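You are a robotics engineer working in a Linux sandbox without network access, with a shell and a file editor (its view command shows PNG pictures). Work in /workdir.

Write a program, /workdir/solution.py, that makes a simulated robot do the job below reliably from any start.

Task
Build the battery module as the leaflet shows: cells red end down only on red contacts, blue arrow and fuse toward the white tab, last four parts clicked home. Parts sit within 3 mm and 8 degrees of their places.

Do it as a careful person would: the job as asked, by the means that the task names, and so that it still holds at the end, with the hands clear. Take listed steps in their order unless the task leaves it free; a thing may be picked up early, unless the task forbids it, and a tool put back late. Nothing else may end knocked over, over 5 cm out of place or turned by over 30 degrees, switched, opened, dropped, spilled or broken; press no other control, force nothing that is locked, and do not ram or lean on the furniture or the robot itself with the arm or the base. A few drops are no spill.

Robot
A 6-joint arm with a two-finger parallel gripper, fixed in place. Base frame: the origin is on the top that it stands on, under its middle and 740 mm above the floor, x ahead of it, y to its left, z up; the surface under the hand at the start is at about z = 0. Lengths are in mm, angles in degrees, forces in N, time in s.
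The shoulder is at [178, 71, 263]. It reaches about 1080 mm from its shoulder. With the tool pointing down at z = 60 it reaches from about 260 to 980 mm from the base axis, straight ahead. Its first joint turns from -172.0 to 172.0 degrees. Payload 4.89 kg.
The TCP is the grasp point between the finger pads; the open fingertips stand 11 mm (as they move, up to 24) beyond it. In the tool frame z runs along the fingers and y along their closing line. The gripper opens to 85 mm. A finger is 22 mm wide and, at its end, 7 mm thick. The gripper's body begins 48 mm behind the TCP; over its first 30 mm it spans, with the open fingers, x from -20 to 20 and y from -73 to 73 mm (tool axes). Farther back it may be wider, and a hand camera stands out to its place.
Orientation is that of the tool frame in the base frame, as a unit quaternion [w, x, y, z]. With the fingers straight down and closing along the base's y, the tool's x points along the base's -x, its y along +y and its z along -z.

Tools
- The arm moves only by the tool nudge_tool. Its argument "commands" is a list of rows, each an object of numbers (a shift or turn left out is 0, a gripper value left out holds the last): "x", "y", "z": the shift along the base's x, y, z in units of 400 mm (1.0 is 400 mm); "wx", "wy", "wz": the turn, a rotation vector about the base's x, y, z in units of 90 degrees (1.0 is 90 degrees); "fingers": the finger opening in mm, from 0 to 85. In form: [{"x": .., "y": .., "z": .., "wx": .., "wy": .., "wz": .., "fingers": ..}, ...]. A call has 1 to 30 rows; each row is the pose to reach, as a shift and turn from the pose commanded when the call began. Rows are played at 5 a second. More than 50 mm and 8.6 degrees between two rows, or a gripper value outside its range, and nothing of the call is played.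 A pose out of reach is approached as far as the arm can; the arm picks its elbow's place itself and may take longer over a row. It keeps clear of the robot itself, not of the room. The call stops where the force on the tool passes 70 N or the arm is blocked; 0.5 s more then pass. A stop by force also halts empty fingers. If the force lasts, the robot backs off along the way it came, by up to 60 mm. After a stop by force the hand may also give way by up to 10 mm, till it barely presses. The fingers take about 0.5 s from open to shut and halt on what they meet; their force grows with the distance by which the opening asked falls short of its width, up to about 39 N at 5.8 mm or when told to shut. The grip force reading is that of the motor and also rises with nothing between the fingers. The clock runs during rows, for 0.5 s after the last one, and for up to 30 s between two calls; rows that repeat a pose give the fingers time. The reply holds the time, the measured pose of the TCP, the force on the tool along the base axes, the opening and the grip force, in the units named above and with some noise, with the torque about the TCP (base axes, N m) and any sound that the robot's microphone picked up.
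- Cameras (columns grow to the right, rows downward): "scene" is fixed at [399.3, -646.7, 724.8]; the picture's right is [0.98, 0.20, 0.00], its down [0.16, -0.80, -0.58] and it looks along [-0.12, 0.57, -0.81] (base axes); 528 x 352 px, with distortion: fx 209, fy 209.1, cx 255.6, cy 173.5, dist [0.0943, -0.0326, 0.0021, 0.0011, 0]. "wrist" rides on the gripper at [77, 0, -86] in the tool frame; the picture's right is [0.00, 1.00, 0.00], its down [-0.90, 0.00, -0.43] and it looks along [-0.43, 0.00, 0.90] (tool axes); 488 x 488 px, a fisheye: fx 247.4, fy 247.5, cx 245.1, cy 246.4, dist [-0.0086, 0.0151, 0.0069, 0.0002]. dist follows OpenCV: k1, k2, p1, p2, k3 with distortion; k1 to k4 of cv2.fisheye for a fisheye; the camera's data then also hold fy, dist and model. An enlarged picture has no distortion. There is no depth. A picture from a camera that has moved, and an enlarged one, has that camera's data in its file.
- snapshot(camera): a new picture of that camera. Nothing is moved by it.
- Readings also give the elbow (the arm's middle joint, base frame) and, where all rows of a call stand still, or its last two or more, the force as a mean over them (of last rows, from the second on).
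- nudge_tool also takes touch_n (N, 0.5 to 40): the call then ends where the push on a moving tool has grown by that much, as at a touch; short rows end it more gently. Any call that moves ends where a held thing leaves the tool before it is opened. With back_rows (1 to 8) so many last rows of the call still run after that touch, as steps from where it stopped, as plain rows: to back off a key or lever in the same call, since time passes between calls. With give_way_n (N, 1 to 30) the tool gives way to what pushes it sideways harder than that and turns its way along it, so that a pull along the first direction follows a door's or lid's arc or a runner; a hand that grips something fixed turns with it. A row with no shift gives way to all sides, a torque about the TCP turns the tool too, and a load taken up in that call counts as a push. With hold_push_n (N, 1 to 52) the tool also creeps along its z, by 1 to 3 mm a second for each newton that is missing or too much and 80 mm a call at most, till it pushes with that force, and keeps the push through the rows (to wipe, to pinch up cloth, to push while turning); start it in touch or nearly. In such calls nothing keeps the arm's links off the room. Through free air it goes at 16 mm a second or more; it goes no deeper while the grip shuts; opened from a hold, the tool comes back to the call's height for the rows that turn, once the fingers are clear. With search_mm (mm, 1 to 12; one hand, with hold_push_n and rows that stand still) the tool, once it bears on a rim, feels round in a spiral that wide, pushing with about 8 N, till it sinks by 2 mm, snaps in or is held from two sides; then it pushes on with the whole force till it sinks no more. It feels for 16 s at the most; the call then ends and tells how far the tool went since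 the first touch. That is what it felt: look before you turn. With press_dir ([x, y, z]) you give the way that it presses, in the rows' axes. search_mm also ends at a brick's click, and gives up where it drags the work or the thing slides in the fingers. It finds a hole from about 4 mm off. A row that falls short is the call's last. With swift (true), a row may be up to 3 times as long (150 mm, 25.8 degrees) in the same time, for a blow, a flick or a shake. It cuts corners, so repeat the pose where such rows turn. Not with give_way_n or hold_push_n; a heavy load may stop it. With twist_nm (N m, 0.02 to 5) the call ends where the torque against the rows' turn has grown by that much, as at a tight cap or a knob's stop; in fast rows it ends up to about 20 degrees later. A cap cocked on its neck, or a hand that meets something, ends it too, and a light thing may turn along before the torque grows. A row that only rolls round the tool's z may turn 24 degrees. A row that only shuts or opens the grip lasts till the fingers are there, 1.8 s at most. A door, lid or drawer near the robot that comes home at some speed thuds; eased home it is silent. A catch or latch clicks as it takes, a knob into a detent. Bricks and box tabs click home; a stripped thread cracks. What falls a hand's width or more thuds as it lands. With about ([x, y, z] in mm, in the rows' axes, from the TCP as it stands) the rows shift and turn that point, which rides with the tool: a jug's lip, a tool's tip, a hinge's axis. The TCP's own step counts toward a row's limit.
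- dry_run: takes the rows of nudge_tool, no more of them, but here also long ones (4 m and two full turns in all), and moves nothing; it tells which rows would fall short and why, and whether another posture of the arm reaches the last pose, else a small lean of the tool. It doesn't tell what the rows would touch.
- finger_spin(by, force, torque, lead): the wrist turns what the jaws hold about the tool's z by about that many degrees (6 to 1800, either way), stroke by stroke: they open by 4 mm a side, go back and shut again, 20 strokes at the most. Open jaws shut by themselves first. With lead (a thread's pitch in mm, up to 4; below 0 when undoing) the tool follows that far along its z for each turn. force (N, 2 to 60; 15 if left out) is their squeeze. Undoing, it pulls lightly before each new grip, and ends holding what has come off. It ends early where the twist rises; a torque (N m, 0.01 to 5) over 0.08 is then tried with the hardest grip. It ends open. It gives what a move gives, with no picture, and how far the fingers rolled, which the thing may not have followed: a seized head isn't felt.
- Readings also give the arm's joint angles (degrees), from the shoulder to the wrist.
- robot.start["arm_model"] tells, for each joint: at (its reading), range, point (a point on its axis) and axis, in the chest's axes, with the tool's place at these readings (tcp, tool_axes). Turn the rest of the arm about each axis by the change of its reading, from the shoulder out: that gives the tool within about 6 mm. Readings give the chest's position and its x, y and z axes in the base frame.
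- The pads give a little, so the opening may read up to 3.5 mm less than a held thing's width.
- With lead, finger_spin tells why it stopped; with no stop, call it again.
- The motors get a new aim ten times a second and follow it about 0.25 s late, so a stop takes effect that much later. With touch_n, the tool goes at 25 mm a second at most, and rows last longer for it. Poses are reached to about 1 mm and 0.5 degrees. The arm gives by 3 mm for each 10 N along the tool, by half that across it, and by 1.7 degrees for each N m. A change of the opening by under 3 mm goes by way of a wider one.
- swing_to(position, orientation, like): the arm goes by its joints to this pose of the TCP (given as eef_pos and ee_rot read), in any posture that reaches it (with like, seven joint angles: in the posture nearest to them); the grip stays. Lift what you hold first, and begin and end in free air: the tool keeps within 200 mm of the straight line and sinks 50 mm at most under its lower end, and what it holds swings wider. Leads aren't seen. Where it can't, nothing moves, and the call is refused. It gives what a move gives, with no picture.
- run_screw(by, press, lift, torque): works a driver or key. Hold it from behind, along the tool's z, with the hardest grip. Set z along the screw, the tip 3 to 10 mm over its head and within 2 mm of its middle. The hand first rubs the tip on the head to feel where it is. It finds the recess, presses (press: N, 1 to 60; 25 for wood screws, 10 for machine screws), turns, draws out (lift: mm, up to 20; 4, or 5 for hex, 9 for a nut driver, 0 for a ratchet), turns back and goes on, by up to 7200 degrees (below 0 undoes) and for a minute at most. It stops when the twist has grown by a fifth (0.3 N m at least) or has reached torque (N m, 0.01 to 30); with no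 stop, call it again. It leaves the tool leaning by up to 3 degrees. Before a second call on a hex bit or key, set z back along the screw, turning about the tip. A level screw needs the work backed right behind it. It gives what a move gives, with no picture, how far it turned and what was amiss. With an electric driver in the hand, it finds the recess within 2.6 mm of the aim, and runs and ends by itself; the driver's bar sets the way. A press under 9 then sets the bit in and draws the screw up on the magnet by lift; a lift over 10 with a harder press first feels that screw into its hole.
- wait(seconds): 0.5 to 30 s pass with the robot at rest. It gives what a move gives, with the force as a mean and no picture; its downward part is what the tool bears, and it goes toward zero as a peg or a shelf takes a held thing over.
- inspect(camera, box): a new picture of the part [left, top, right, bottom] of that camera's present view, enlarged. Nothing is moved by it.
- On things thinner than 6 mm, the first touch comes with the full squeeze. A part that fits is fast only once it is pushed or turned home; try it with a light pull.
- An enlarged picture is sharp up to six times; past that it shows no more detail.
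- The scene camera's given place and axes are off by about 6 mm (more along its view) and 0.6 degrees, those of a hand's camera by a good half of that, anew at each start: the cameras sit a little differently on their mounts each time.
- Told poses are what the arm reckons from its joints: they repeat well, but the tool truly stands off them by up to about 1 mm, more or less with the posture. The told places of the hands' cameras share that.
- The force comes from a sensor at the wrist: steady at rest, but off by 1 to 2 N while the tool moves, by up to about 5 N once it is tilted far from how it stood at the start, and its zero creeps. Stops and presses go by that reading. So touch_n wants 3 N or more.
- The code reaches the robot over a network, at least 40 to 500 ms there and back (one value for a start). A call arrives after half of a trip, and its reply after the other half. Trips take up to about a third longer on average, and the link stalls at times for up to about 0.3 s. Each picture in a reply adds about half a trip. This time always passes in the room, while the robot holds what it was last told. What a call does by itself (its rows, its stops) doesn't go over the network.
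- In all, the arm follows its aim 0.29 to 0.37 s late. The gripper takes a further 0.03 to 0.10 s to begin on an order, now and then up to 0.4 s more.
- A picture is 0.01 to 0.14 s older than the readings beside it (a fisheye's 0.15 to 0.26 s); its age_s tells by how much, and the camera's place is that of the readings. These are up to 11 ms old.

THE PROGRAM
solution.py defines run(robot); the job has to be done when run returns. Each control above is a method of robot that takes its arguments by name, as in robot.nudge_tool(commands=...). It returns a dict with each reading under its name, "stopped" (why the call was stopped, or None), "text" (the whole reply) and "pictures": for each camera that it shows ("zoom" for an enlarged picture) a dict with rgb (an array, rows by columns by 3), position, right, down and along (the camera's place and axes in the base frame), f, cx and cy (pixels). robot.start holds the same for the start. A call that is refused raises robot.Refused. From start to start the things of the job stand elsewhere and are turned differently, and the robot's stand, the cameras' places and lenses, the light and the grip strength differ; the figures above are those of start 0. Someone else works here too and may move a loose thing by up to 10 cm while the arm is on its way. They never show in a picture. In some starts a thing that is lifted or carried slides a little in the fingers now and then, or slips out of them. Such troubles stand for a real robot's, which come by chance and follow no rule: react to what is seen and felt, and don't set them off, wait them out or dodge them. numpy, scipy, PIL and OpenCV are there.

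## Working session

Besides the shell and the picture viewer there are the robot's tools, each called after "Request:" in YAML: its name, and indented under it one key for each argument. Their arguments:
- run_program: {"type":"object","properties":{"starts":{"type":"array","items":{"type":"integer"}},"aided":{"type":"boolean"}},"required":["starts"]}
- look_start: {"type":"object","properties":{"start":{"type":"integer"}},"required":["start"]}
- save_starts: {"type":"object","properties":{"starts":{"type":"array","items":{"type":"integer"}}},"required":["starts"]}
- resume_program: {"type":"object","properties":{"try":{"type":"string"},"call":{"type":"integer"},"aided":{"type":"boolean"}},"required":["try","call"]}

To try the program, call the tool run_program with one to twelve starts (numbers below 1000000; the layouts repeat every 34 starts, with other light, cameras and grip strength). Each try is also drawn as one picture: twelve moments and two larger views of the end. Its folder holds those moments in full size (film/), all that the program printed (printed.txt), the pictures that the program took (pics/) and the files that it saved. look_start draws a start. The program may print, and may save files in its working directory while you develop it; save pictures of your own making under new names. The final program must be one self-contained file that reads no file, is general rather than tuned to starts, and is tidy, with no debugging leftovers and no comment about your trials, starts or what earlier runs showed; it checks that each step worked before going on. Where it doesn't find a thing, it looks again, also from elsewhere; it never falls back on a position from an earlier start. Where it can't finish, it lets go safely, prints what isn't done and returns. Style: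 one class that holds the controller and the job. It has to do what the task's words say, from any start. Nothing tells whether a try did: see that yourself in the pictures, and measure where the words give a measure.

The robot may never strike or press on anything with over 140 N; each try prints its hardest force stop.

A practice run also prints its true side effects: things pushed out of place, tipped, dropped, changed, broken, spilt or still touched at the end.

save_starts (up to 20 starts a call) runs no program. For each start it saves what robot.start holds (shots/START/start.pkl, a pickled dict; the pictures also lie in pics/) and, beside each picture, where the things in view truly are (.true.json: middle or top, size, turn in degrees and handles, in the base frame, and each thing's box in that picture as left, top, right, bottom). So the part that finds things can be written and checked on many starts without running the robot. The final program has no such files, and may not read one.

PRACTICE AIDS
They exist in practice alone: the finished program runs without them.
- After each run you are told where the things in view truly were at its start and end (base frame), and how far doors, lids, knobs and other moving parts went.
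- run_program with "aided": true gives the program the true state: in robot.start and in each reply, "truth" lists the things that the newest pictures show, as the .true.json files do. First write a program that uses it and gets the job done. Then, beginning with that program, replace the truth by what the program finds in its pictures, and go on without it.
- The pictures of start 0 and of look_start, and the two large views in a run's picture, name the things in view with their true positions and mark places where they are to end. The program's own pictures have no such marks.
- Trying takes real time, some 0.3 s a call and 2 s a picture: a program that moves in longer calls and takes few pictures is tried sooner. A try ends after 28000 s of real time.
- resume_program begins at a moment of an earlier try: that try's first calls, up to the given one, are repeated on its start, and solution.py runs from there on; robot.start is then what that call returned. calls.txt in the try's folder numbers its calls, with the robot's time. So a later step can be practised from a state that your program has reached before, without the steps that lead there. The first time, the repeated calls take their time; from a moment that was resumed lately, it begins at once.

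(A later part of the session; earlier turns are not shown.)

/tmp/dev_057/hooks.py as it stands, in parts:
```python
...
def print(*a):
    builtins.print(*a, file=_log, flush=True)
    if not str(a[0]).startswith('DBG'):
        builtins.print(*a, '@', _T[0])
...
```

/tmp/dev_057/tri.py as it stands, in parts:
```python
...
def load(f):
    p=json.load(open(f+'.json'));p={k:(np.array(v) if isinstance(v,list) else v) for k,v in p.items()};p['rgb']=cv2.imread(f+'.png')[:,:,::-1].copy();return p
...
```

```bash
cd /workdir && ls runs/057_start502/pics | grep png | sed -n 25,140p | tr '\n' ' '; cut -c1-170 runs/057_start502/calls.txt | sed -n 330,560p | grep -v dry_run | tr '\n' ';'
```

```text
107_zoom.png 110_wrist.png 111_zoom.png 115_zoom.png 123_wrist.png 124_zoom.png 133_zoom.png 142_zoom.png 151_wrist.png 152_zoom.png 156_zoom.png 165_wrist.png 168_wrist.png 171_wrist.png 175_wrist.png 176_zoom.png 179_zoom.png 187_zoom.png 196_zoom.png 199_wrist.png 200_zoom.png 203_zoom.png 211_wrist.png 212_zoom.png 220_zoom.png 228_zoom.png 237_wrist.png 240_wrist.png 243_wrist.png 249_wrist.png 252_wrist.png 255_wrist.png 261_wrist.png 264_wrist.png 267_wrist.png 271_wrist.png 274_wrist.png 280_wrist.png 283_wrist.png 286_wrist.png 289_wrist.png 292_wrist.png 298_wrist.png 301_wrist.png 304_wrist.png 307_wrist.png 311_wrist.png 314_wrist.png 317_wrist.png 323_wrist.png 326_wrist.png 329_wrist.png 332_wrist.png 336_wrist.png 339_wrist.png 342_wrist.png 348_wrist.png 351_wrist.png 354_wrist.png 357_wrist.png 360_wrist.png 366_wrist.png 369_wrist.png 373_wrist.png 376_wrist.png 379_wrist.png 382_wrist.png 385_wrist.png 388_wrist.png 392_wrist.png 395_wrist.png 396_zoom.png 399_zoom.png 406_wrist.png 407_zoom.png 415_zoom.png 423_wrist.png 424_zoom.png 427_zoom.png 434_zoom.png 443_zoom.png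 446_wrist.png 447_zoom.png 450_zoom.png 457_wrist.png 458_zoom.png 466_zoom.png 473_zoom.png 481_wrist.png 482_zoom.png 485_zoom.png 493_zoom.png 501_zoom.png 504_wrist.png 505_zoom.png 508_zoom.png 515_zoom.png 524_zoom.png 527_wrist.png 528_zoom.png 531_zoom.png 538_zoom.png 546_zoom.png 549_wrist.png 550_zoom.png 554_zoom.png 561_zoom.png 569_zoom.png 572_wrist.png 573_zoom.png 576_zoom.png 583_zoom.png 592_zoom.png 595_wrist.png 596_zoom.png 599_zoom.png 330 610.2 s nudge_tool;331 610.2 s snapshot;333 613.3 s nudge_tool;334 613.3 s snapshot;336 621.8 s nudge_tool;337 621.9 s snapshot;339 624.3 s nudge_tool;340 624.4 s snapshot;342 632.4 s nudge_tool;343 632.4 s snapshot;345 638.6 s nudge_tool;346 638.6 s snapshot;348 646.8 s nudge_tool;349 646.9 s snapshot;350 647.0 s inspect;352 649.3 s nudge_tool;353 649.3 s inspect;354 650.9 s nudge_tool;355 654.2 s nudge_tool;356 655.7 s nudge_tool;357 657.4 s nudge_tool;359 662.6 s nudge_tool;360 662.6 s snapshot;361 662.7 s inspect;362 665.9 s nudge_tool;363 667.8 s nudge_tool;364 669.3 s nudge_tool;365 671.8 s nudge_tool;366 673.3 s nudge_tool;367 677.9 s nudge_tool;368 677.9 s inspect;369 680.1 s nudge_tool;370 682.2 s nudge_tool;371 683.7 s nudge_tool;372 685.2 s nudge_tool;373 687.2 s nudge_tool;375 690.5 s nudge_tool;376 690.6 s snapshot;377 690.7 s inspect;379 693.3 s nudge_tool;380 693.3 s inspect;381 694.9 s nudge_tool;382 698.0 s nudge_tool;383 699.5 s nudge_tool;384 701.2 s nudge_tool;386 703.8 s nudge_tool;387 703.9 s inspect;388 706.2 s nudge_tool;389 710.5 s nudge_tool;390 711.6 s nudge_tool;391 713.1 s nudge_tool;392 714.8 s nudge_tool;394 716.2 s nudge_tool;395 716.2 s inspect;397 719.8 s nudge_tool;398 719.8 s snapshot;399 719.9 s inspect;401 722.0 s nudge_tool;402 722.0 s inspect;403 723.6 s nudge_tool;404 726.9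 s nudge_tool;405 728.4 s nudge_tool;406 730.1 s nudge_tool;408 736.8 s nudge_tool;409 736.8 s snapshot;410 737.0 s inspect;411 740.1 s nudge_tool;412 742.2 s nudge_tool;413 743.7 s nudge_tool;414 746.6 s nudge_tool;415 748.1 s nudge_tool;416 752.2 s nudge_tool;417 752.3 s inspect;418 755.9 s nudge_tool;419 758.2 s nudge_tool;420 759.9 s nudge_tool;421 763.8 s nudge_tool;422 765.3 s nudge_tool;423 769.8 s nudge_tool;424 770.0 s inspect;425 772.4 s nudge_tool;426 774.5 s nudge_tool;427 776.0 s nudge_tool;428 777.5 s nudge_tool;429 779.2 s nudge_tool;431 782.6 s nudge_tool;432 782.6 s snapshot;433 782.8 s inspect;435 785.3 s nudge_tool;436 785.3 s inspect;437 787.6 s nudge_tool;438 790.7 s nudge_tool;439 792.4 s nudge_tool;440 794.1 s nudge_tool;442 796.7 s nudge_tool;443 796.8 s inspect;444 799.0 s nudge_tool;445 803.3 s nudge_tool;446 804.4 s nudge_tool;447 805.9 s nudge_tool;448 807.6 s nudge_tool;450 809.0 s nudge_tool;451 809.0 s inspect;453 812.9 s nudge_tool;454 812.9 s snapshot;455 813.0 s inspect;457 815.4 s nudge_tool;458 815.5 s inspect;459 817.1 s nudge_tool;460 820.2 s nudge_tool;461 821.7 s nudge_tool;462 823.4 s nudge_tool;464 828.0 s nudge_tool;465 828.0 s inspect;466 830.2 s nudge_tool;467 834.6 s nudge_tool;468 835.7 s nudge_tool;469 837.2 s nudge_tool;470 838.9 s nudge_tool;472 840.3 s nudge_tool;473 840.3 s inspect;475 842.8 s nudge_tool;476 842.8 s snapshot;477 843.0 s inspect;479 845.1 s nudge_tool;480 845.2 s inspect;481 846.7 s nudge_tool;482 849.8 s nudge_tool;483 851.3 s nudge_tool;484 853.0 s nudge_tool;486 858.7 s nudge_tool;487 858.7 s inspect;488 860.9 s nudge_tool;489 863.3 s nudge_tool;490 864.4 s nudge_tool;491 865.9 s nudge_tool;492 867.4 s nudge_tool;494 869.0 s nudge_tool;495 869.2 s inspect;497 872.8 s nudge_tool;498 872.9 s snapshot;499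 873.0 s inspect;501 875.3 s nudge_tool;502 875.4 s inspect;503 876.9 s nudge_tool;504 880.2 s nudge_tool;505 881.7 s nudge_tool;506 883.4 s nudge_tool;508 886.9 s nudge_tool;509 886.9 s inspect;510 888.7 s nudge_tool;511 892.7 s nudge_tool;512 893.8 s nudge_tool;513 895.3 s nudge_tool;514 896.8 s nudge_tool;516 898.4 s nudge_tool;517 898.5 s inspect;519 900.9 s nudge_tool;520 900.9 s snapshot;521 901.0 s inspect;523 903.5 s nudge_tool;524 903.6 s inspect;525 905.4 s nudge_tool;526 908.7 s nudge_tool;527 910.2 s nudge_tool;528 911.9 s nudge_tool;530 915.9 s nudge_tool;531 916.0 s inspect;532 918.1 s nudge_tool;533 920.9 s nudge_tool;534 922.0 s nudge_tool;535 923.4 s nudge_tool;536 925.1 s nudge_tool;538 926.6 s nudge_tool;539 926.7 s inspect;541 930.0 s nudge_tool;542 930.1 s snapshot;543 930.2 s inspect;545 932.8 s nudge_tool;546 932.9 s inspect;547 934.4 s nudge_tool;548 937.5 s nudge_tool;549 939.0 s nudge_tool;550 940.8 s nudge_tool;552 945.9 s nudge_tool;553 945.9 s snapshot;554 946.0 s inspect;555 948.9 s nudge_tool;556 950.7 s nudge_tool;557 952.2 s nudge_tool;558 953.7 s nudge_tool;559 955.4 s nudge_tool;
```

```bash
cd /workdir && python3 - <<'E'
import cv2, numpy as np, json
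d='runs/057_start502/pics/'
names=['200_zoom','203_zoom','211_wrist','212_zoom','220_zoom','228_zoom','237_wrist','240_wrist','243_wrist','249_wrist','357_wrist','360_wrist','366_wrist','369_wrist','373_wrist','395_wrist','396_zoom','399_zoom']
ims=[]
for n in names:
    im=cv2.resize(cv2.imread(d+n+'.png'),(320,320)); cv2.putText(im,n,(4,16),0,0.55,(0,255,255),2); ims.append(im)
    j=json.load(open(d+n+'.json')); print(n,{k:np.round(v,2).tolist() for k,v in j.items() if k in('position','along','down')})
cv2.imwrite('dev/m.png',np.vstack([np.hstack(ims[i:i+6]) for i in range(0,18,6)]))
E
cat dev/resume.py | head -60; cat dev/build.sh
```

```text
200_zoom {'position': [790.5, -251.1, 260.3], 'down': [-0.0, -0.9, 0.43], 'along': [-0.0, -0.43, -0.9]}
203_zoom {'position': [826.6, -258.6, 200.9], 'down': [-0.44, -0.79, 0.43], 'along': [-0.22, -0.37, -0.9]}
211_wrist {'position': [652.8, -53.5, 195.6], 'down': [-0.0, -0.9, 0.43], 'along': [-0.0, -0.43, -0.9]}
212_zoom {'position': [652.8, -53.5, 195.6], 'down': [-0.0, -0.9, 0.43], 'along': [-0.0, -0.43, -0.9]}
220_zoom {'position': [651.7, -154.2, 202.3], 'down': [-0.0, -0.97, -0.25], 'along': [-0.0, 0.25, -0.97]}
228_zoom {'position': [652.1, -165.5, 197.7], 'down': [0.0, -0.9, -0.45], 'along': [-0.0, 0.45, -0.9]}
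237_wrist {'position': [754.6, -260.0, 426.0], 'down': [-0.0, -0.9, 0.43], 'along': [-0.0, -0.43, -0.9]}
240_wrist {'position': [501.0, -269.3, 426.2], 'down': [-0.0, -0.9, 0.43], 'along': [-0.0, -0.43, -0.9]}
243_wrist {'position': [255.8, -245.5, 426.3], 'down': [-0.0, -0.9, 0.43], 'along': [-0.0, -0.43, -0.9]}
249_wrist {'position': [245.5, -235.4, 426.4], 'down': [0.0, -0.9, 0.43], 'along': [0.01, -0.43, -0.9]}
357_wrist {'position': [389.0, -68.2, 426.1], 'down': [-0.0, -0.9, 0.43], 'along': [0.0, -0.43, -0.9]}
360_wrist {'position': [687.1, -66.7, 425.9], 'down': [-0.0, -0.9, 0.43], 'along': [-0.01, -0.43, -0.9]}
366_wrist {'position': [714.7, -297.9, 426.2], 'down': [0.0, -0.9, 0.43], 'along': [0.0, -0.43, -0.9]}
369_wrist {'position': [467.6, -263.6, 426.1], 'down': [-0.0, -0.9, 0.43], 'along': [-0.01, -0.43, -0.9]}
373_wrist {'position': [227.9, -260.3, 426.5], 'down': [-0.0, -0.9, 0.43], 'along': [0.0, -0.43, -0.9]}
395_wrist {'position': [656.1, -123.0, 222.3], 'down': [0.0, 0.9, 0.43], 'along': [-0.0, 0.43, -0.9]}
396_zoom {'position': [656.1, -123.0, 222.3], 'down': [0.0, 0.9, 0.43], 'along': [-0.0, 0.43, -0.9]}
399_zoom {'position': [656.1, -126.8, 159.8], 'down': [-0.01, 0.9, 0.43], 'along': [-0.01, 0.43, -0.9]}

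def restored(robot, folder, step):
    robot.start = {**robot.start, 'pictures': robot.snapshot(camera='wrist')['pictures']}
    self = ModuleBuilder(robot)
    aim = self.aim
    vars(self).update(pickle.load(open(f'/workdir/runs/{folder}/state{step:02d}.pkl', 'rb')))
    self.aim, self.steps = aim, list(STEPS[step:])
    self.set_up = self.survey
    return self
#!/bin/bash
cd /workdir
P="dev/p1_geo.py dev/p2_shapes.py dev/p3_fit.py dev/p4_survey.py dev/p5_arm.py dev/p6_motion.py dev/p7_job.py"
if [ "$1" = final ]; then cat $P | grep -v '#DBG$' > solution.py; else cat $P dev/hooks.py $1 > solution.py; fi
python3 -m py_compile solution.py && wc -l solution.py
```

View /workdir/dev/m.png

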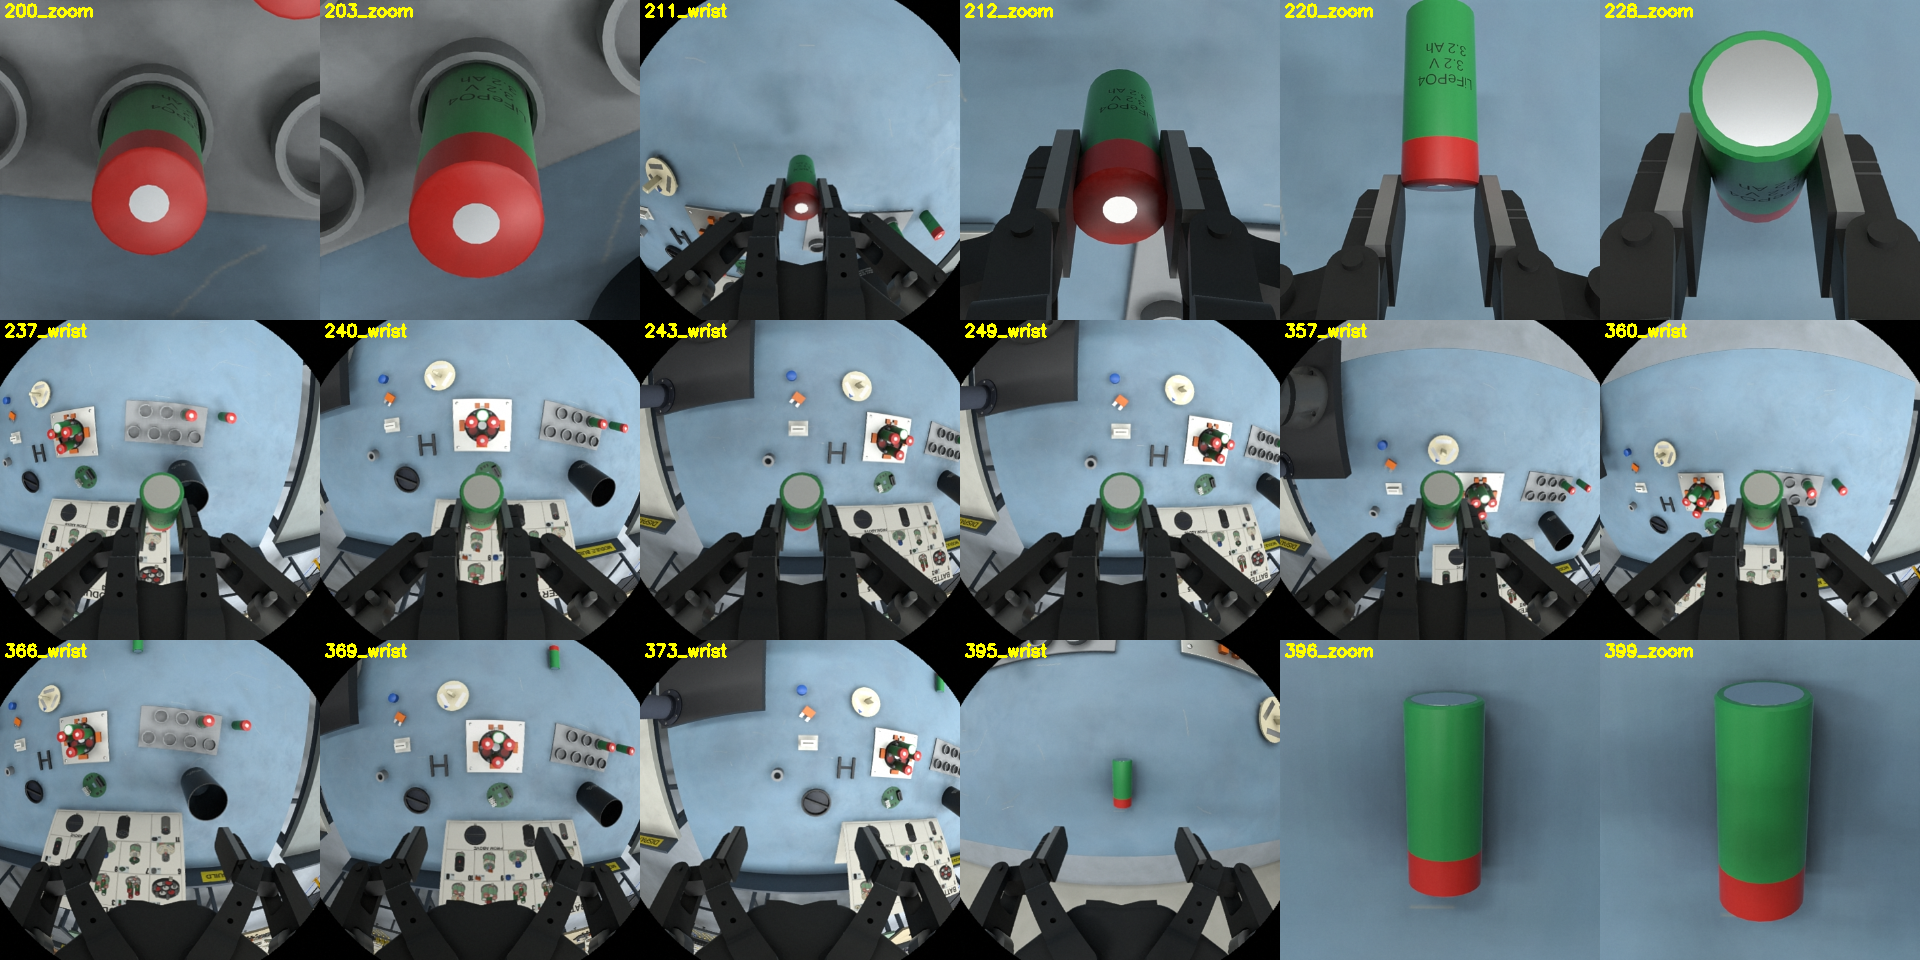

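```bash
cd /workdir && cat dev/env.py dev/hooks.py; cat runs/057_start502/pics/228_zoom.json; sed -n 690,880p solution.py
```

```text
import json,pickle,glob,sys,time
for _f in ('p1_geo','p2_shapes','p3_fit','p4_survey','p5_arm'): exec(open(f'/workdir/dev/{_f}.py').read())
np.set_printoptions(precision=2,suppress=True,linewidth=160)
def loadpic(f):
    f=f[:-4] if f.endswith('.png') else f
    p=json.load(open(f+'.json'));p['rgb']=cv2.imread(f+'.png')[:,:,::-1].copy();return p
def draw(view,shape,pose,screens=(),img=None,col=(255,255,0)):
    a=view.rgb.copy() if img is None else img
    _,px,_,_=outline(view,shape,pose,[*screens,*view.screens])
    for u in px: cv2.circle(a,(int(round(u[0]*16)),int(round(u[1]*16))),12,col,-1,cv2.LINE_AA,4)
    return a
def sheet(ims,n,out='/workdir/dev/m.png',scale=1):
    H=max(i.shape[0] for i in ims);W=max(i.shape[1] for i in ims);o=[]
    for i in ims:
        c=np.zeros((H,W,3),np.uint8);c[:i.shape[0],:i.shape[1]]=i;o.append(c)
    while len(o)%n:o.append(o[0]*0)
    a=np.vstack([np.hstack(o[k:k+n]) for k in range(0,len(o),n)])
    if scale!=1:a=cv2.resize(a,None,fx=scale,fy=scale,interpolation=cv2.INTER_AREA)
    cv2.imwrite(out,a[:,:,::-1])
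def rectify(view,pose,half,ppm=5):
    t=np.arange(-half*ppm,half*ppm+1)/ppm;X,Y=np.meshgrid(t,-t)
    return sample(view.rgb,project(view,carry(pose,np.dstack([X,Y,0*X]))))
def grid(a,half,ppm,step=10):
    a=a.copy()
    for k in range(-int(half//step)*step,int(half)+1,step):
        q=int(round((k+half)*ppm));a[q,::4]=(255,255,0) if k else (255,0,255);a[::4,q]=(255,255,0) if k else (255,0,255)
    return a
def loadd(f):
    d=pickle.load(open(f,'rb'));d['views']=[Record(**w,slopes={},classes={}) for w in d['views']];return d
def sharp(V,sh,p,screens=()):
    t=[]
    for v in V:
        _,px,n,sc=outline(v,sh,p,[*screens,*v.screens]);c=contrast(slopes(v,0.2*sc),px,n);t.append(np.mean(c/(c+0.1)))
    return np.mean(t)
def tune(sets,make,P,spread=[2,2,0,0,0,3],steps=(0.4,0.4,0.2,0.2,0.1,0.1)):
    for step in steps:
        for d in sets: d['pose']=fit(d['views'],make(**P),d['pose'],spread,reaches=(1.2,0.8),screens=d['screens'])[0]
        for k in P:
            sc=[np.mean([sharp(d['views'],make(**{**P,k:P[k]+j*step}),d['pose'],d['screens']) for d in sets]) for j in(-2,-1,0,1,2)];P[k]=round(P[k]+(np.argmax(sc)-2)*step,2)
    print({k:float(v) for k,v in P.items()},[round(fit(d['views'],make(**P),d['pose'],spread,screens=d['screens'])[1],2) for d in sets])


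# ---- development hooks (not part of the final program)
import pickle, time
np.set_printoptions(precision=1, suppress=True, linewidth=200)
_N = [0]; _T = [0]
_TR = [[]]
_ask = ModuleBuilder.ask
def _as(self, control, **arguments):
    r = _ask(self, control, **arguments)
    if control in ('inspect', 'snapshot'):
        _TR[0] = r.get('truth') or []
    return r
ModuleBuilder.ask = _as
def _true(kind, c, tight):
    ts = [t for t in _TR[0] if kind.split()[-1] == t['name'].split()[-1]]
    if not ts:
        return ''
    t = min(ts, key=lambda t: np.linalg.norm(np.array(t['centre']) - c))
    return f"| true-est {np.array(t['centre']) - c} tilt {t['tilt']} yaw {t['yaw']}"
def _debug(self, what, kind, views, pose, support, screens, *more):
    _N[0] += 1
    shape = SHAPES[kind]
    v = views[-1]
    a = v.rgb.copy()
    for u in outline(v, shape, pose, [*screens, *v.screens])[1]:
        cv2.circle(a, (int(round(u[0] * 16)), int(round(u[1] * 16))), 14, (255, 255, 0), -1, cv2.LINE_AA, 4)
    cv2.putText(a, f'{_N[0]} {what} {kind} {support:.2f}', (4, 18), 0, 0.6, (255, 0, 255), 2)
    cv2.imwrite(f'd{_N[0]:03d}.jpg', a[:, :, ::-1])
    if what != 'locate' or len(views) > 1 or support < 0.6: pickle.dump(dict(what=what, kind=kind, views=[{k: x for k, x in vars(w).items() if k not in ('slopes', 'classes')} for w in views], pose=pose, screens=screens, tool=self.tool,
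                     held=self.held), open(f'd{_N[0]:03d}.pkl', 'wb'))
    c = carry(pose, [0, 0, shape.height / 2])
    print(f'DBG {_N[0]} t{self.reading["time"]:.0f} {what} {kind} {support:.2f}', c, 'tilt', round(tilt(pose), 1), *more, _true(kind, c, 0))
ModuleBuilder.debug = _debug
_squeeze = ModuleBuilder.squeeze
def _sq(self, thing, grip):
    _squeeze(self, thing, grip)
    print('DBG squeeze gap', self.gap, 'F', self.force, 'off', spot(inverse(self.tool) @ grip.pose))
ModuleBuilder.squeeze = _sq
_play = ModuleBuilder.play
def _pl(self, poses, **options):
    try:
        return _play(self, poses, **options)
    finally:
        t = self.reading['text']; _T[0] = self.reading['time']
        if (self.reading['stopped'] and 'touch_n' not in options) or 'out of reach' in t:
            print('DBG reply', self.reading['time'], spot(self.tool), self.force, self.gap, extra(self.reading))
ModuleBuilder.play = _pl
import builtins
_log = open('log.txt', 'w')
def print(*a):
    builtins.print(*a, file=_log, flush=True)
    if not str(a[0]).startswith('DBG'):
        builtins.print(*a, '@', _T[0])
_build = ModuleBuilder.build
def _bd(self):
    state = {k: v for k, v in vars(self).items() if k not in ('robot', 'reading', 'chart', 'lens', 'set_up')}
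    if not self.failures:
        pickle.dump(state, open(f'state{len(self.built):02d}.pkl', 'wb'))
    print('DBG STEP', len(self.built), self.steps[0].kind, 't', self.reading['time'])
    return _build(self)
ModuleBuilder.build = _bd
KNOWN = ('time', 'eef_pos', 'ee_rot', 'wrist_', 'finger_gap', 'gripper_force', 'joint angles', 'elbow', 'chest', 'joints allow', 'mean force')
def extra(reading):
    return [l[:110] for l in reading['text'].split('\n') if not l.startswith(KNOWN)]
def truth(self, *names):
    r = self.robot.snapshot(camera='scene')
    print('DBG truth', [(t['name'].split()[-1], *map(int, t['centre']), int(t['yaw']), t['tilt']) for t in r.get('truth', []) if any(n in t['name'] for n in names)])
_ib = ModuleBuilder.inspect_built
def _ibt(self, step, goal):
    _ib(self, step, goal)
    if len(self.built) in (7, 12, 13, 14):
        seen = list(_TR[0])
        if len(self.built) == 13:
            seen += self.robot.snapshot(camera='wrist').get('truth') or []
        print('DBG TRUTH', len(self.built), [(t['name'], t['centre'], t['yaw'], t['tilt']) for t in seen if np.linalg.norm(np.array(t['centre'][:2]) - self.base[:2, 3]) < 50])
ModuleBuilder.inspect_built = _ibt
{"position": [652.1, -165.5, 197.7], "right": [1.0, 0.0014, 0.0004], "down": [0.0015, -0.8954, -0.4454], "along": [-0.0003, 0.4454, -0.8954], "f": 784.5, "cx": 238.7, "cy": 91.1, "age_s": 0.218}    while len(found) < count and best.max() > least:
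        at = np.unravel_index(best.argmax(), best.shape)
        found.append((float(best[at]), standing(*chart.points[at][:2], 0, bearing(chart.frame[:3, 0]) + yaws[at])))
        best[np.linalg.norm(chart.points - chart.points[at], axis=-1) < pattern.spacing] = 0
    return found


def frame_of(half_x, half_y, inner, outer):
    """A rectangular band from inner to outer beyond the given half sizes."""
    points = patch(-half_x - outer, half_x + outer, -half_y - outer, half_y + outer)
    return points[np.max(np.abs(points) - [half_x, half_y], axis=1) >= inner]


def pattern_of(kind, spacing, *patches, yaws=(0,), rest=UP):
    """patches are (colour, height, points, the share of them that is enough); rest is how the thing lies there."""
    return Record(kind=kind, spacing=spacing, patches=patches, yaws=yaws, rest=rest)


BASE_PATTERN = pattern_of(
    "fixture", 80, ("red", 16, np.vstack([ring(0, 8, at) for at in POCKETS[:6:2]]), 0.9),
    ("orange", 16, np.vstack([ring(0, 5, polar(52, a)) for a in (90, 180, 270)]), 0.8),
    ("white", 9, np.vstack([ring(0, 14, polar(72, a)) for a in (45, 135, 225, 315)]), 0.8), yaws=range(0, 360, 10))
PATTERNS = [
    pattern_of("case", 80, ("black", 130, ring(0, 36), 0.8), ("dark", 68, ring(0, 40), 0.95),
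               ("dark", 9, ring(0, 40), 0.95), ("light", 130, ring(50, 58), 0.6), ("open", 0, ring(50, 70), 0.3)),
    pattern_of("leaflet", 200, ("pale", 0, patch(-16, -4, -204, 204), 0.95),
               ("table", 0, patch(4, 16, -204, 204), 0.95),
               ("pale", 0, np.vstack([patch(-24, -4, *ends) for ends in ((-206, -186), (186, 206))]), 0.8),
               ("table", 0, np.vstack([patch(-16, 0, *ends) for ends in ((-240, -220), (220, 240))]), 0.7),
               yaws=range(-30, 31, 2)),
    pattern_of("cell", 24, ("red", 68, ring(6, 11), 0.8), ("cell", 45, ring(6, 10), 0.8),
               ("cell", 16, ring(6, 10), 0.6)),
    pattern_of("cell", 24, ("green", 16, patch(-29, 13, -9, 9), 0.85), ("red", 16, patch(21, 30, -9, 9), 0.7),
               ("bare", 16, np.vstack([patch(-29, 13, *ends) for ends in ((-22, -17), (17, 22))]), 0.9),
               yaws=range(0, 360, 15), rest=SIDE),
    pattern_of("board", 70, ("green", 9, ring(0, 36), 0.55), ("green", 9, ring(28, 36), 0.6),
               ("bare", 9, ring(46, 54), 0.9)),
    pattern_of("cell", 24, ("pale", 68, ring(0, 8), 0.7), ("green", 24, ring(0, 10), 0.3),
               ("cell", 9, ring(0, 10), 0.3), ("bare", 68, ring(18, 22), 0.7), rest=DOWN),
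    pattern_of("fuse", 24, ("orange", 9, ring(0, 10), 0.8), rest=SIDE),
    pattern_of("cap", 24, ("blue", 16, ring(0, 10), 0.8), ("open", 9, ring(22, 30), 0.6)),
    pattern_of("bus plate", 70, ("white", 9, ring(14, 37), 0.85), ("table", 9, ring(46, 54), 0.8)),
    pattern_of("lid", 80, ("dark", 9, ring(0, 39), 0.95), ("open", 9, ring(49, 58), 0.85)),
    pattern_of("rack", 100, ("pale", 9, frame_of(105, 55, -12, -3), 0.85), ("table", 0, frame_of(105, 55, 5, 14), 0.9),
               yaws=range(0, 180, 6)),
    pattern_of("fuse block", 40, ("white", 9, frame_of(25, 20, -12, -3), 0.85),
               ("table", 0, frame_of(25, 20, 6, 12), 0.85), yaws=range(0, 180, 15)),
    pattern_of("rest", 40, ("dark", 9, np.vstack([patch(x - 1.5, x + 1.5, -27, 27) for x in (-20, 20)]), 0.85),
               ("table", 0, np.vstack([patch(-9, 9, *ends) for ends in ((-27, -12), (12, 27))]), 0.8),
               yaws=range(0, 180, 15)),
    pattern_of("sleeve", 30, ("dark", 24, ring(0, 5), 0.6), ("light", 24, ring(12, 15), 0.8),
               ("pale", 24, ring(11, 14), 0.25), ("table", 9, ring(24, 32), 0.8)),
]
FALLEN = [
    pattern_of("case", 80, ("dark", 68, patch(-60, 60, -27, 27), 0.85), ("dark", 45, patch(-60, 60, -36, 36), 0.85),
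               ("light", 68, frame_of(68, 43, 12, 24), 0.7), yaws=range(0, 180, 15), rest=SIDE),
    pattern_of("sleeve", 30, ("taken", 24, ring(0, 11), 0.9), ("table", 9, ring(27, 35), 0.8), rest=SIDE)]
STRAY_COLOURS = {"cell": "green", "fuse": "orange", "cap": "blue"}


def thing_at(kind, pose, pattern=None, floor=0.0):
    """pattern is what it was found by; floor is the height of what it rests on."""
    return Record(kind=kind, pose=pose, solids=SHAPES[kind].solids, pattern=pattern, floor=floor)


def find_things(chart, wanted, least=0.6, patterns=PATTERNS):
    """Up to so many things of each kind.  Each one that is found is hidden from the search for the next."""
    things = []
    for pattern in patterns:
        count = wanted.get(pattern.kind, 0) - sum(thing.kind == pattern.kind for thing in things)
        if pattern.kind == "bus plate":
            hide(chart, chart.frame, SHAPES["fixture"].solids)
        for _, place in matches(chart, pattern, count, least) if count > 0 else ():
            things.append(thing_at(pattern.kind, place @ resting(pattern.kind, pattern.rest), pattern))
            hide(chart, things[-1].pose, things[-1].solids)
    return things


def find_stray(chart, kind, known):
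    """A part of this kind where its colour shows best outside of the known things, at any height; or None."""
    best, stray = 0.7, None
    for z in range(9, 140, 10):
        mean = cv2.blur(chart_map(chart, STRAY_COLOURS[kind], z), (5, 5))
        shares = mean[..., 0] / np.maximum(mean[..., 1], 0.5)
        points, shares = chart.points[shares > best] + [0, 0, z], shares[shares > best]
        for thing in known:
            shares *= distance(thing.solids, carry(inverse(thing.pose), points)) > 6
        if shares.any():
            best, point = shares.max(), points[shares.argmax()]
            floor = max(z - LYING[kind][0], 1.0)
            stray = thing_at(kind, standing(*point[:2], floor) @ resting(kind, SIDE), floor=floor)
    return stray

# ---------------------------------------------------------------- the arm and the hand, as balls

SHOULDER = np.array([60.0, 0.0, 263.0])
UPPER_ARM, FOREARM, WRIST_SIDE, WRIST_LINK, TOOL_LENGTH = 425.0, 392.0, 134.0, 100.0, 242.0
ROLL_LIMIT = 170.0
STAND = [block(-130, 152, -220, 146, 68, 100), disc(75, 100, 335, SHOULDER[:2]), disc(28, 100, 1200, (-82, -170))]
OPEN = 85.0
GIVE = 0.2  # mm for each N across the tool


def tip_length(opening):
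    """How far the fingertips stand beyond the TCP."""
    return float(np.interp(opening, [0, 14, 26, 40, 60, 85], [24.1, 24.4, 23.9, 22.6, 18.8, 10.7]))


def finger_solids(opening):
    tip, inner = tip_length(opening), max(opening, 0.0) / 2
    parts = ((11.5, inner - 0.3, inner + 9, tip - 38, tip + 0.5), (14, inner + 3, inner + 32, tip - 60, tip - 24))
    return [block(-w, w, *sorted((side * y0, side * y1)), z0, z1) for w, y0, y1, z0, z1 in parts for side in (1, -1)] \
        + [block(-21, 21, -74, 74, -150, -47)]


def hand_balls(opening):
    """Rows of x, y, z, radius and the room that the ball should have, in the tool's frame."""
    tip, inner = tip_length(opening), opening / 2
    finger = [(x, inner + 3.6, tip - back, 3.6, 3) for x in (-7.6, 0, 7.6) for back in (3.6, 12, 20)]
    finger += [(x, inner + 8, tip - 30, 8, 4) for x in (-5, 5)]
    finger += [(0, inner + 18, tip - 46, 14, 5), (0, inner / 2 + 38, -64, 16, 8), (0, inner / 3 + 10, -58, 20, 8)]
    body = [(0, 0, z, 40, 12) for z in (-100, -130, -165, -200)]
    cameras = [(84, 0, -98, 23, 12), (55, 0, -110, 14, 12), (-52, 0, -90, 26, 12)]
    return np.array(finger + [(x, -y, z, r, room) for x, y, z, r, room in finger] + body + cameras, float)


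def grip_of(frame, at, yaw, lean, spare):
    """The tool's pose for a pinch on a part that rests in frame.

    Where the floor keeps leaning tips short of the point, the hand goes on till the pads' low corners are beside it.
    """
    slant = np.radians(abs(lean))
    depth = min(at.depth, (at.point[2] - at.floor - 11.0 * np.sin(slant)) / np.cos(slant))
    onward = shift(*polar(2.0 * max(-depth, 0.0) * np.sign(lean), yaw))
    pose = frame @ onward @ hand(*at.point, yaw, lean) @ shift(z=depth - tip_length(at.width))
    return Record(pose=pose, at=at, lean=lean, opening=at.width + spare,
                  pivot=shift(*carry(inverse(pose) @ frame, at.point)))


def along_pads(move, pivot):
    """What is left of a move of a held part, as the pads only let it slide along them and swing about the pivot's y."""
    local = inverse(pivot) @ move @ pivot
    return pivot @ shift(local[0, 3], 0, local[2, 3]) @ turn(y=rotation_vector(local)[1]) @ inverse(pivot)


def holds(grip, gap):
    """Whether fingers that read this gap have the part between them."""
    vague = 0.0 if grip.at.builds else 6.0
    return max(grip.at.width - 4.5 - vague, grip.at.width / 3) < gap < grip.at.width + 2.5 + vague


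def grips_of(kind, pose):
    frame = footing(kind, pose)
    grips = [grip_of(frame, at, yaw, lean, spare) for at in PINCHES.get((kind, rest_of(pose)), ())
             for yaw in at.yaws for lean in at.leans for spare in at.spares]
    if (kind, rest_of(pose)) == ("case", SIDE):
        return [grip for grip in grips if grip.at.point[0] * grip.pose[:3, 2] @ frame[:3, 0] < 0]
    return grips


def posture(poses):
    """For a stack of tool poses: whether the arm reaches each, the last joint's angle and the links' balls."""
    ahead = poses[:, :3, 2]
    wrist = poses[:, :3, 3] - TOOL_LENGTH * ahead
    out = wrist - SHOULDER
    radius = np.hypot(out[:, 0], out[:, 1])
    swing = np.arctan2(out[:, 1], out[:, 0]) - np.arcsin(np.minimum(WRIST_SIDE / np.maximum(radius, 1.0), 1.0))
    side = np.column_stack([-np.sin(swing), np.cos(swing), np.zeros(len(poses))])
    link = unit(np.cross(ahead, side))
    bend = wrist - WRIST_LINK * link
    chord = bend - WRIST_SIDE * side - SHOULDER
    span = np.linalg.norm(chord, axis=1, keepdims=True)
    along = (UPPER_ARM ** 2 - FOREARM ** 2 + span ** 2) / (2 * span)
    across = np.sqrt(np.maximum(UPPER_ARM ** 2 - along ** 2, 0.0))
    elbow = SHOULDER + along * unit(chord) + across * np.cross(unit(chord), side)
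    facing = -poses[:, :3, 0]
    roll = np.degrees(np.arctan2(-np.sum(np.cross(facing, link) * ahead, axis=1), np.sum(facing * link, axis=1)))
    reached = (span[:, 0] > 170) & (span[:, 0] < UPPER_ARM + FOREARM - 8) & (radius > WRIST_SIDE + 60)
    centres = [wrist, wrist - 50 * link, bend, bend - 65 * side, bend - 130 * side]
    centres += [elbow + share * (SHOULDER + chord - elbow) for share in np.linspace(0, 0.85, 6)]
    radii = [52, 46, 52, 50, 56] + [60] + [46] * 5
    return reached & (np.abs(roll) < ROLL_LIMIT), roll, np.stack(centres, axis=1), np.array(radii, float)


def within_reach(pose):
    """The pose, drawn in toward the shoulder as far as the arm's length asks."""
    inward = np.append(unit(SHOULDER[:2] - pose[:2, 3]), 0.0)
    options = [pose] + [shift(*(inward * length)) @ pose for length in range(15, 150, 15)]
    return options[np.argmax(posture(np.array(options))[0])]
```

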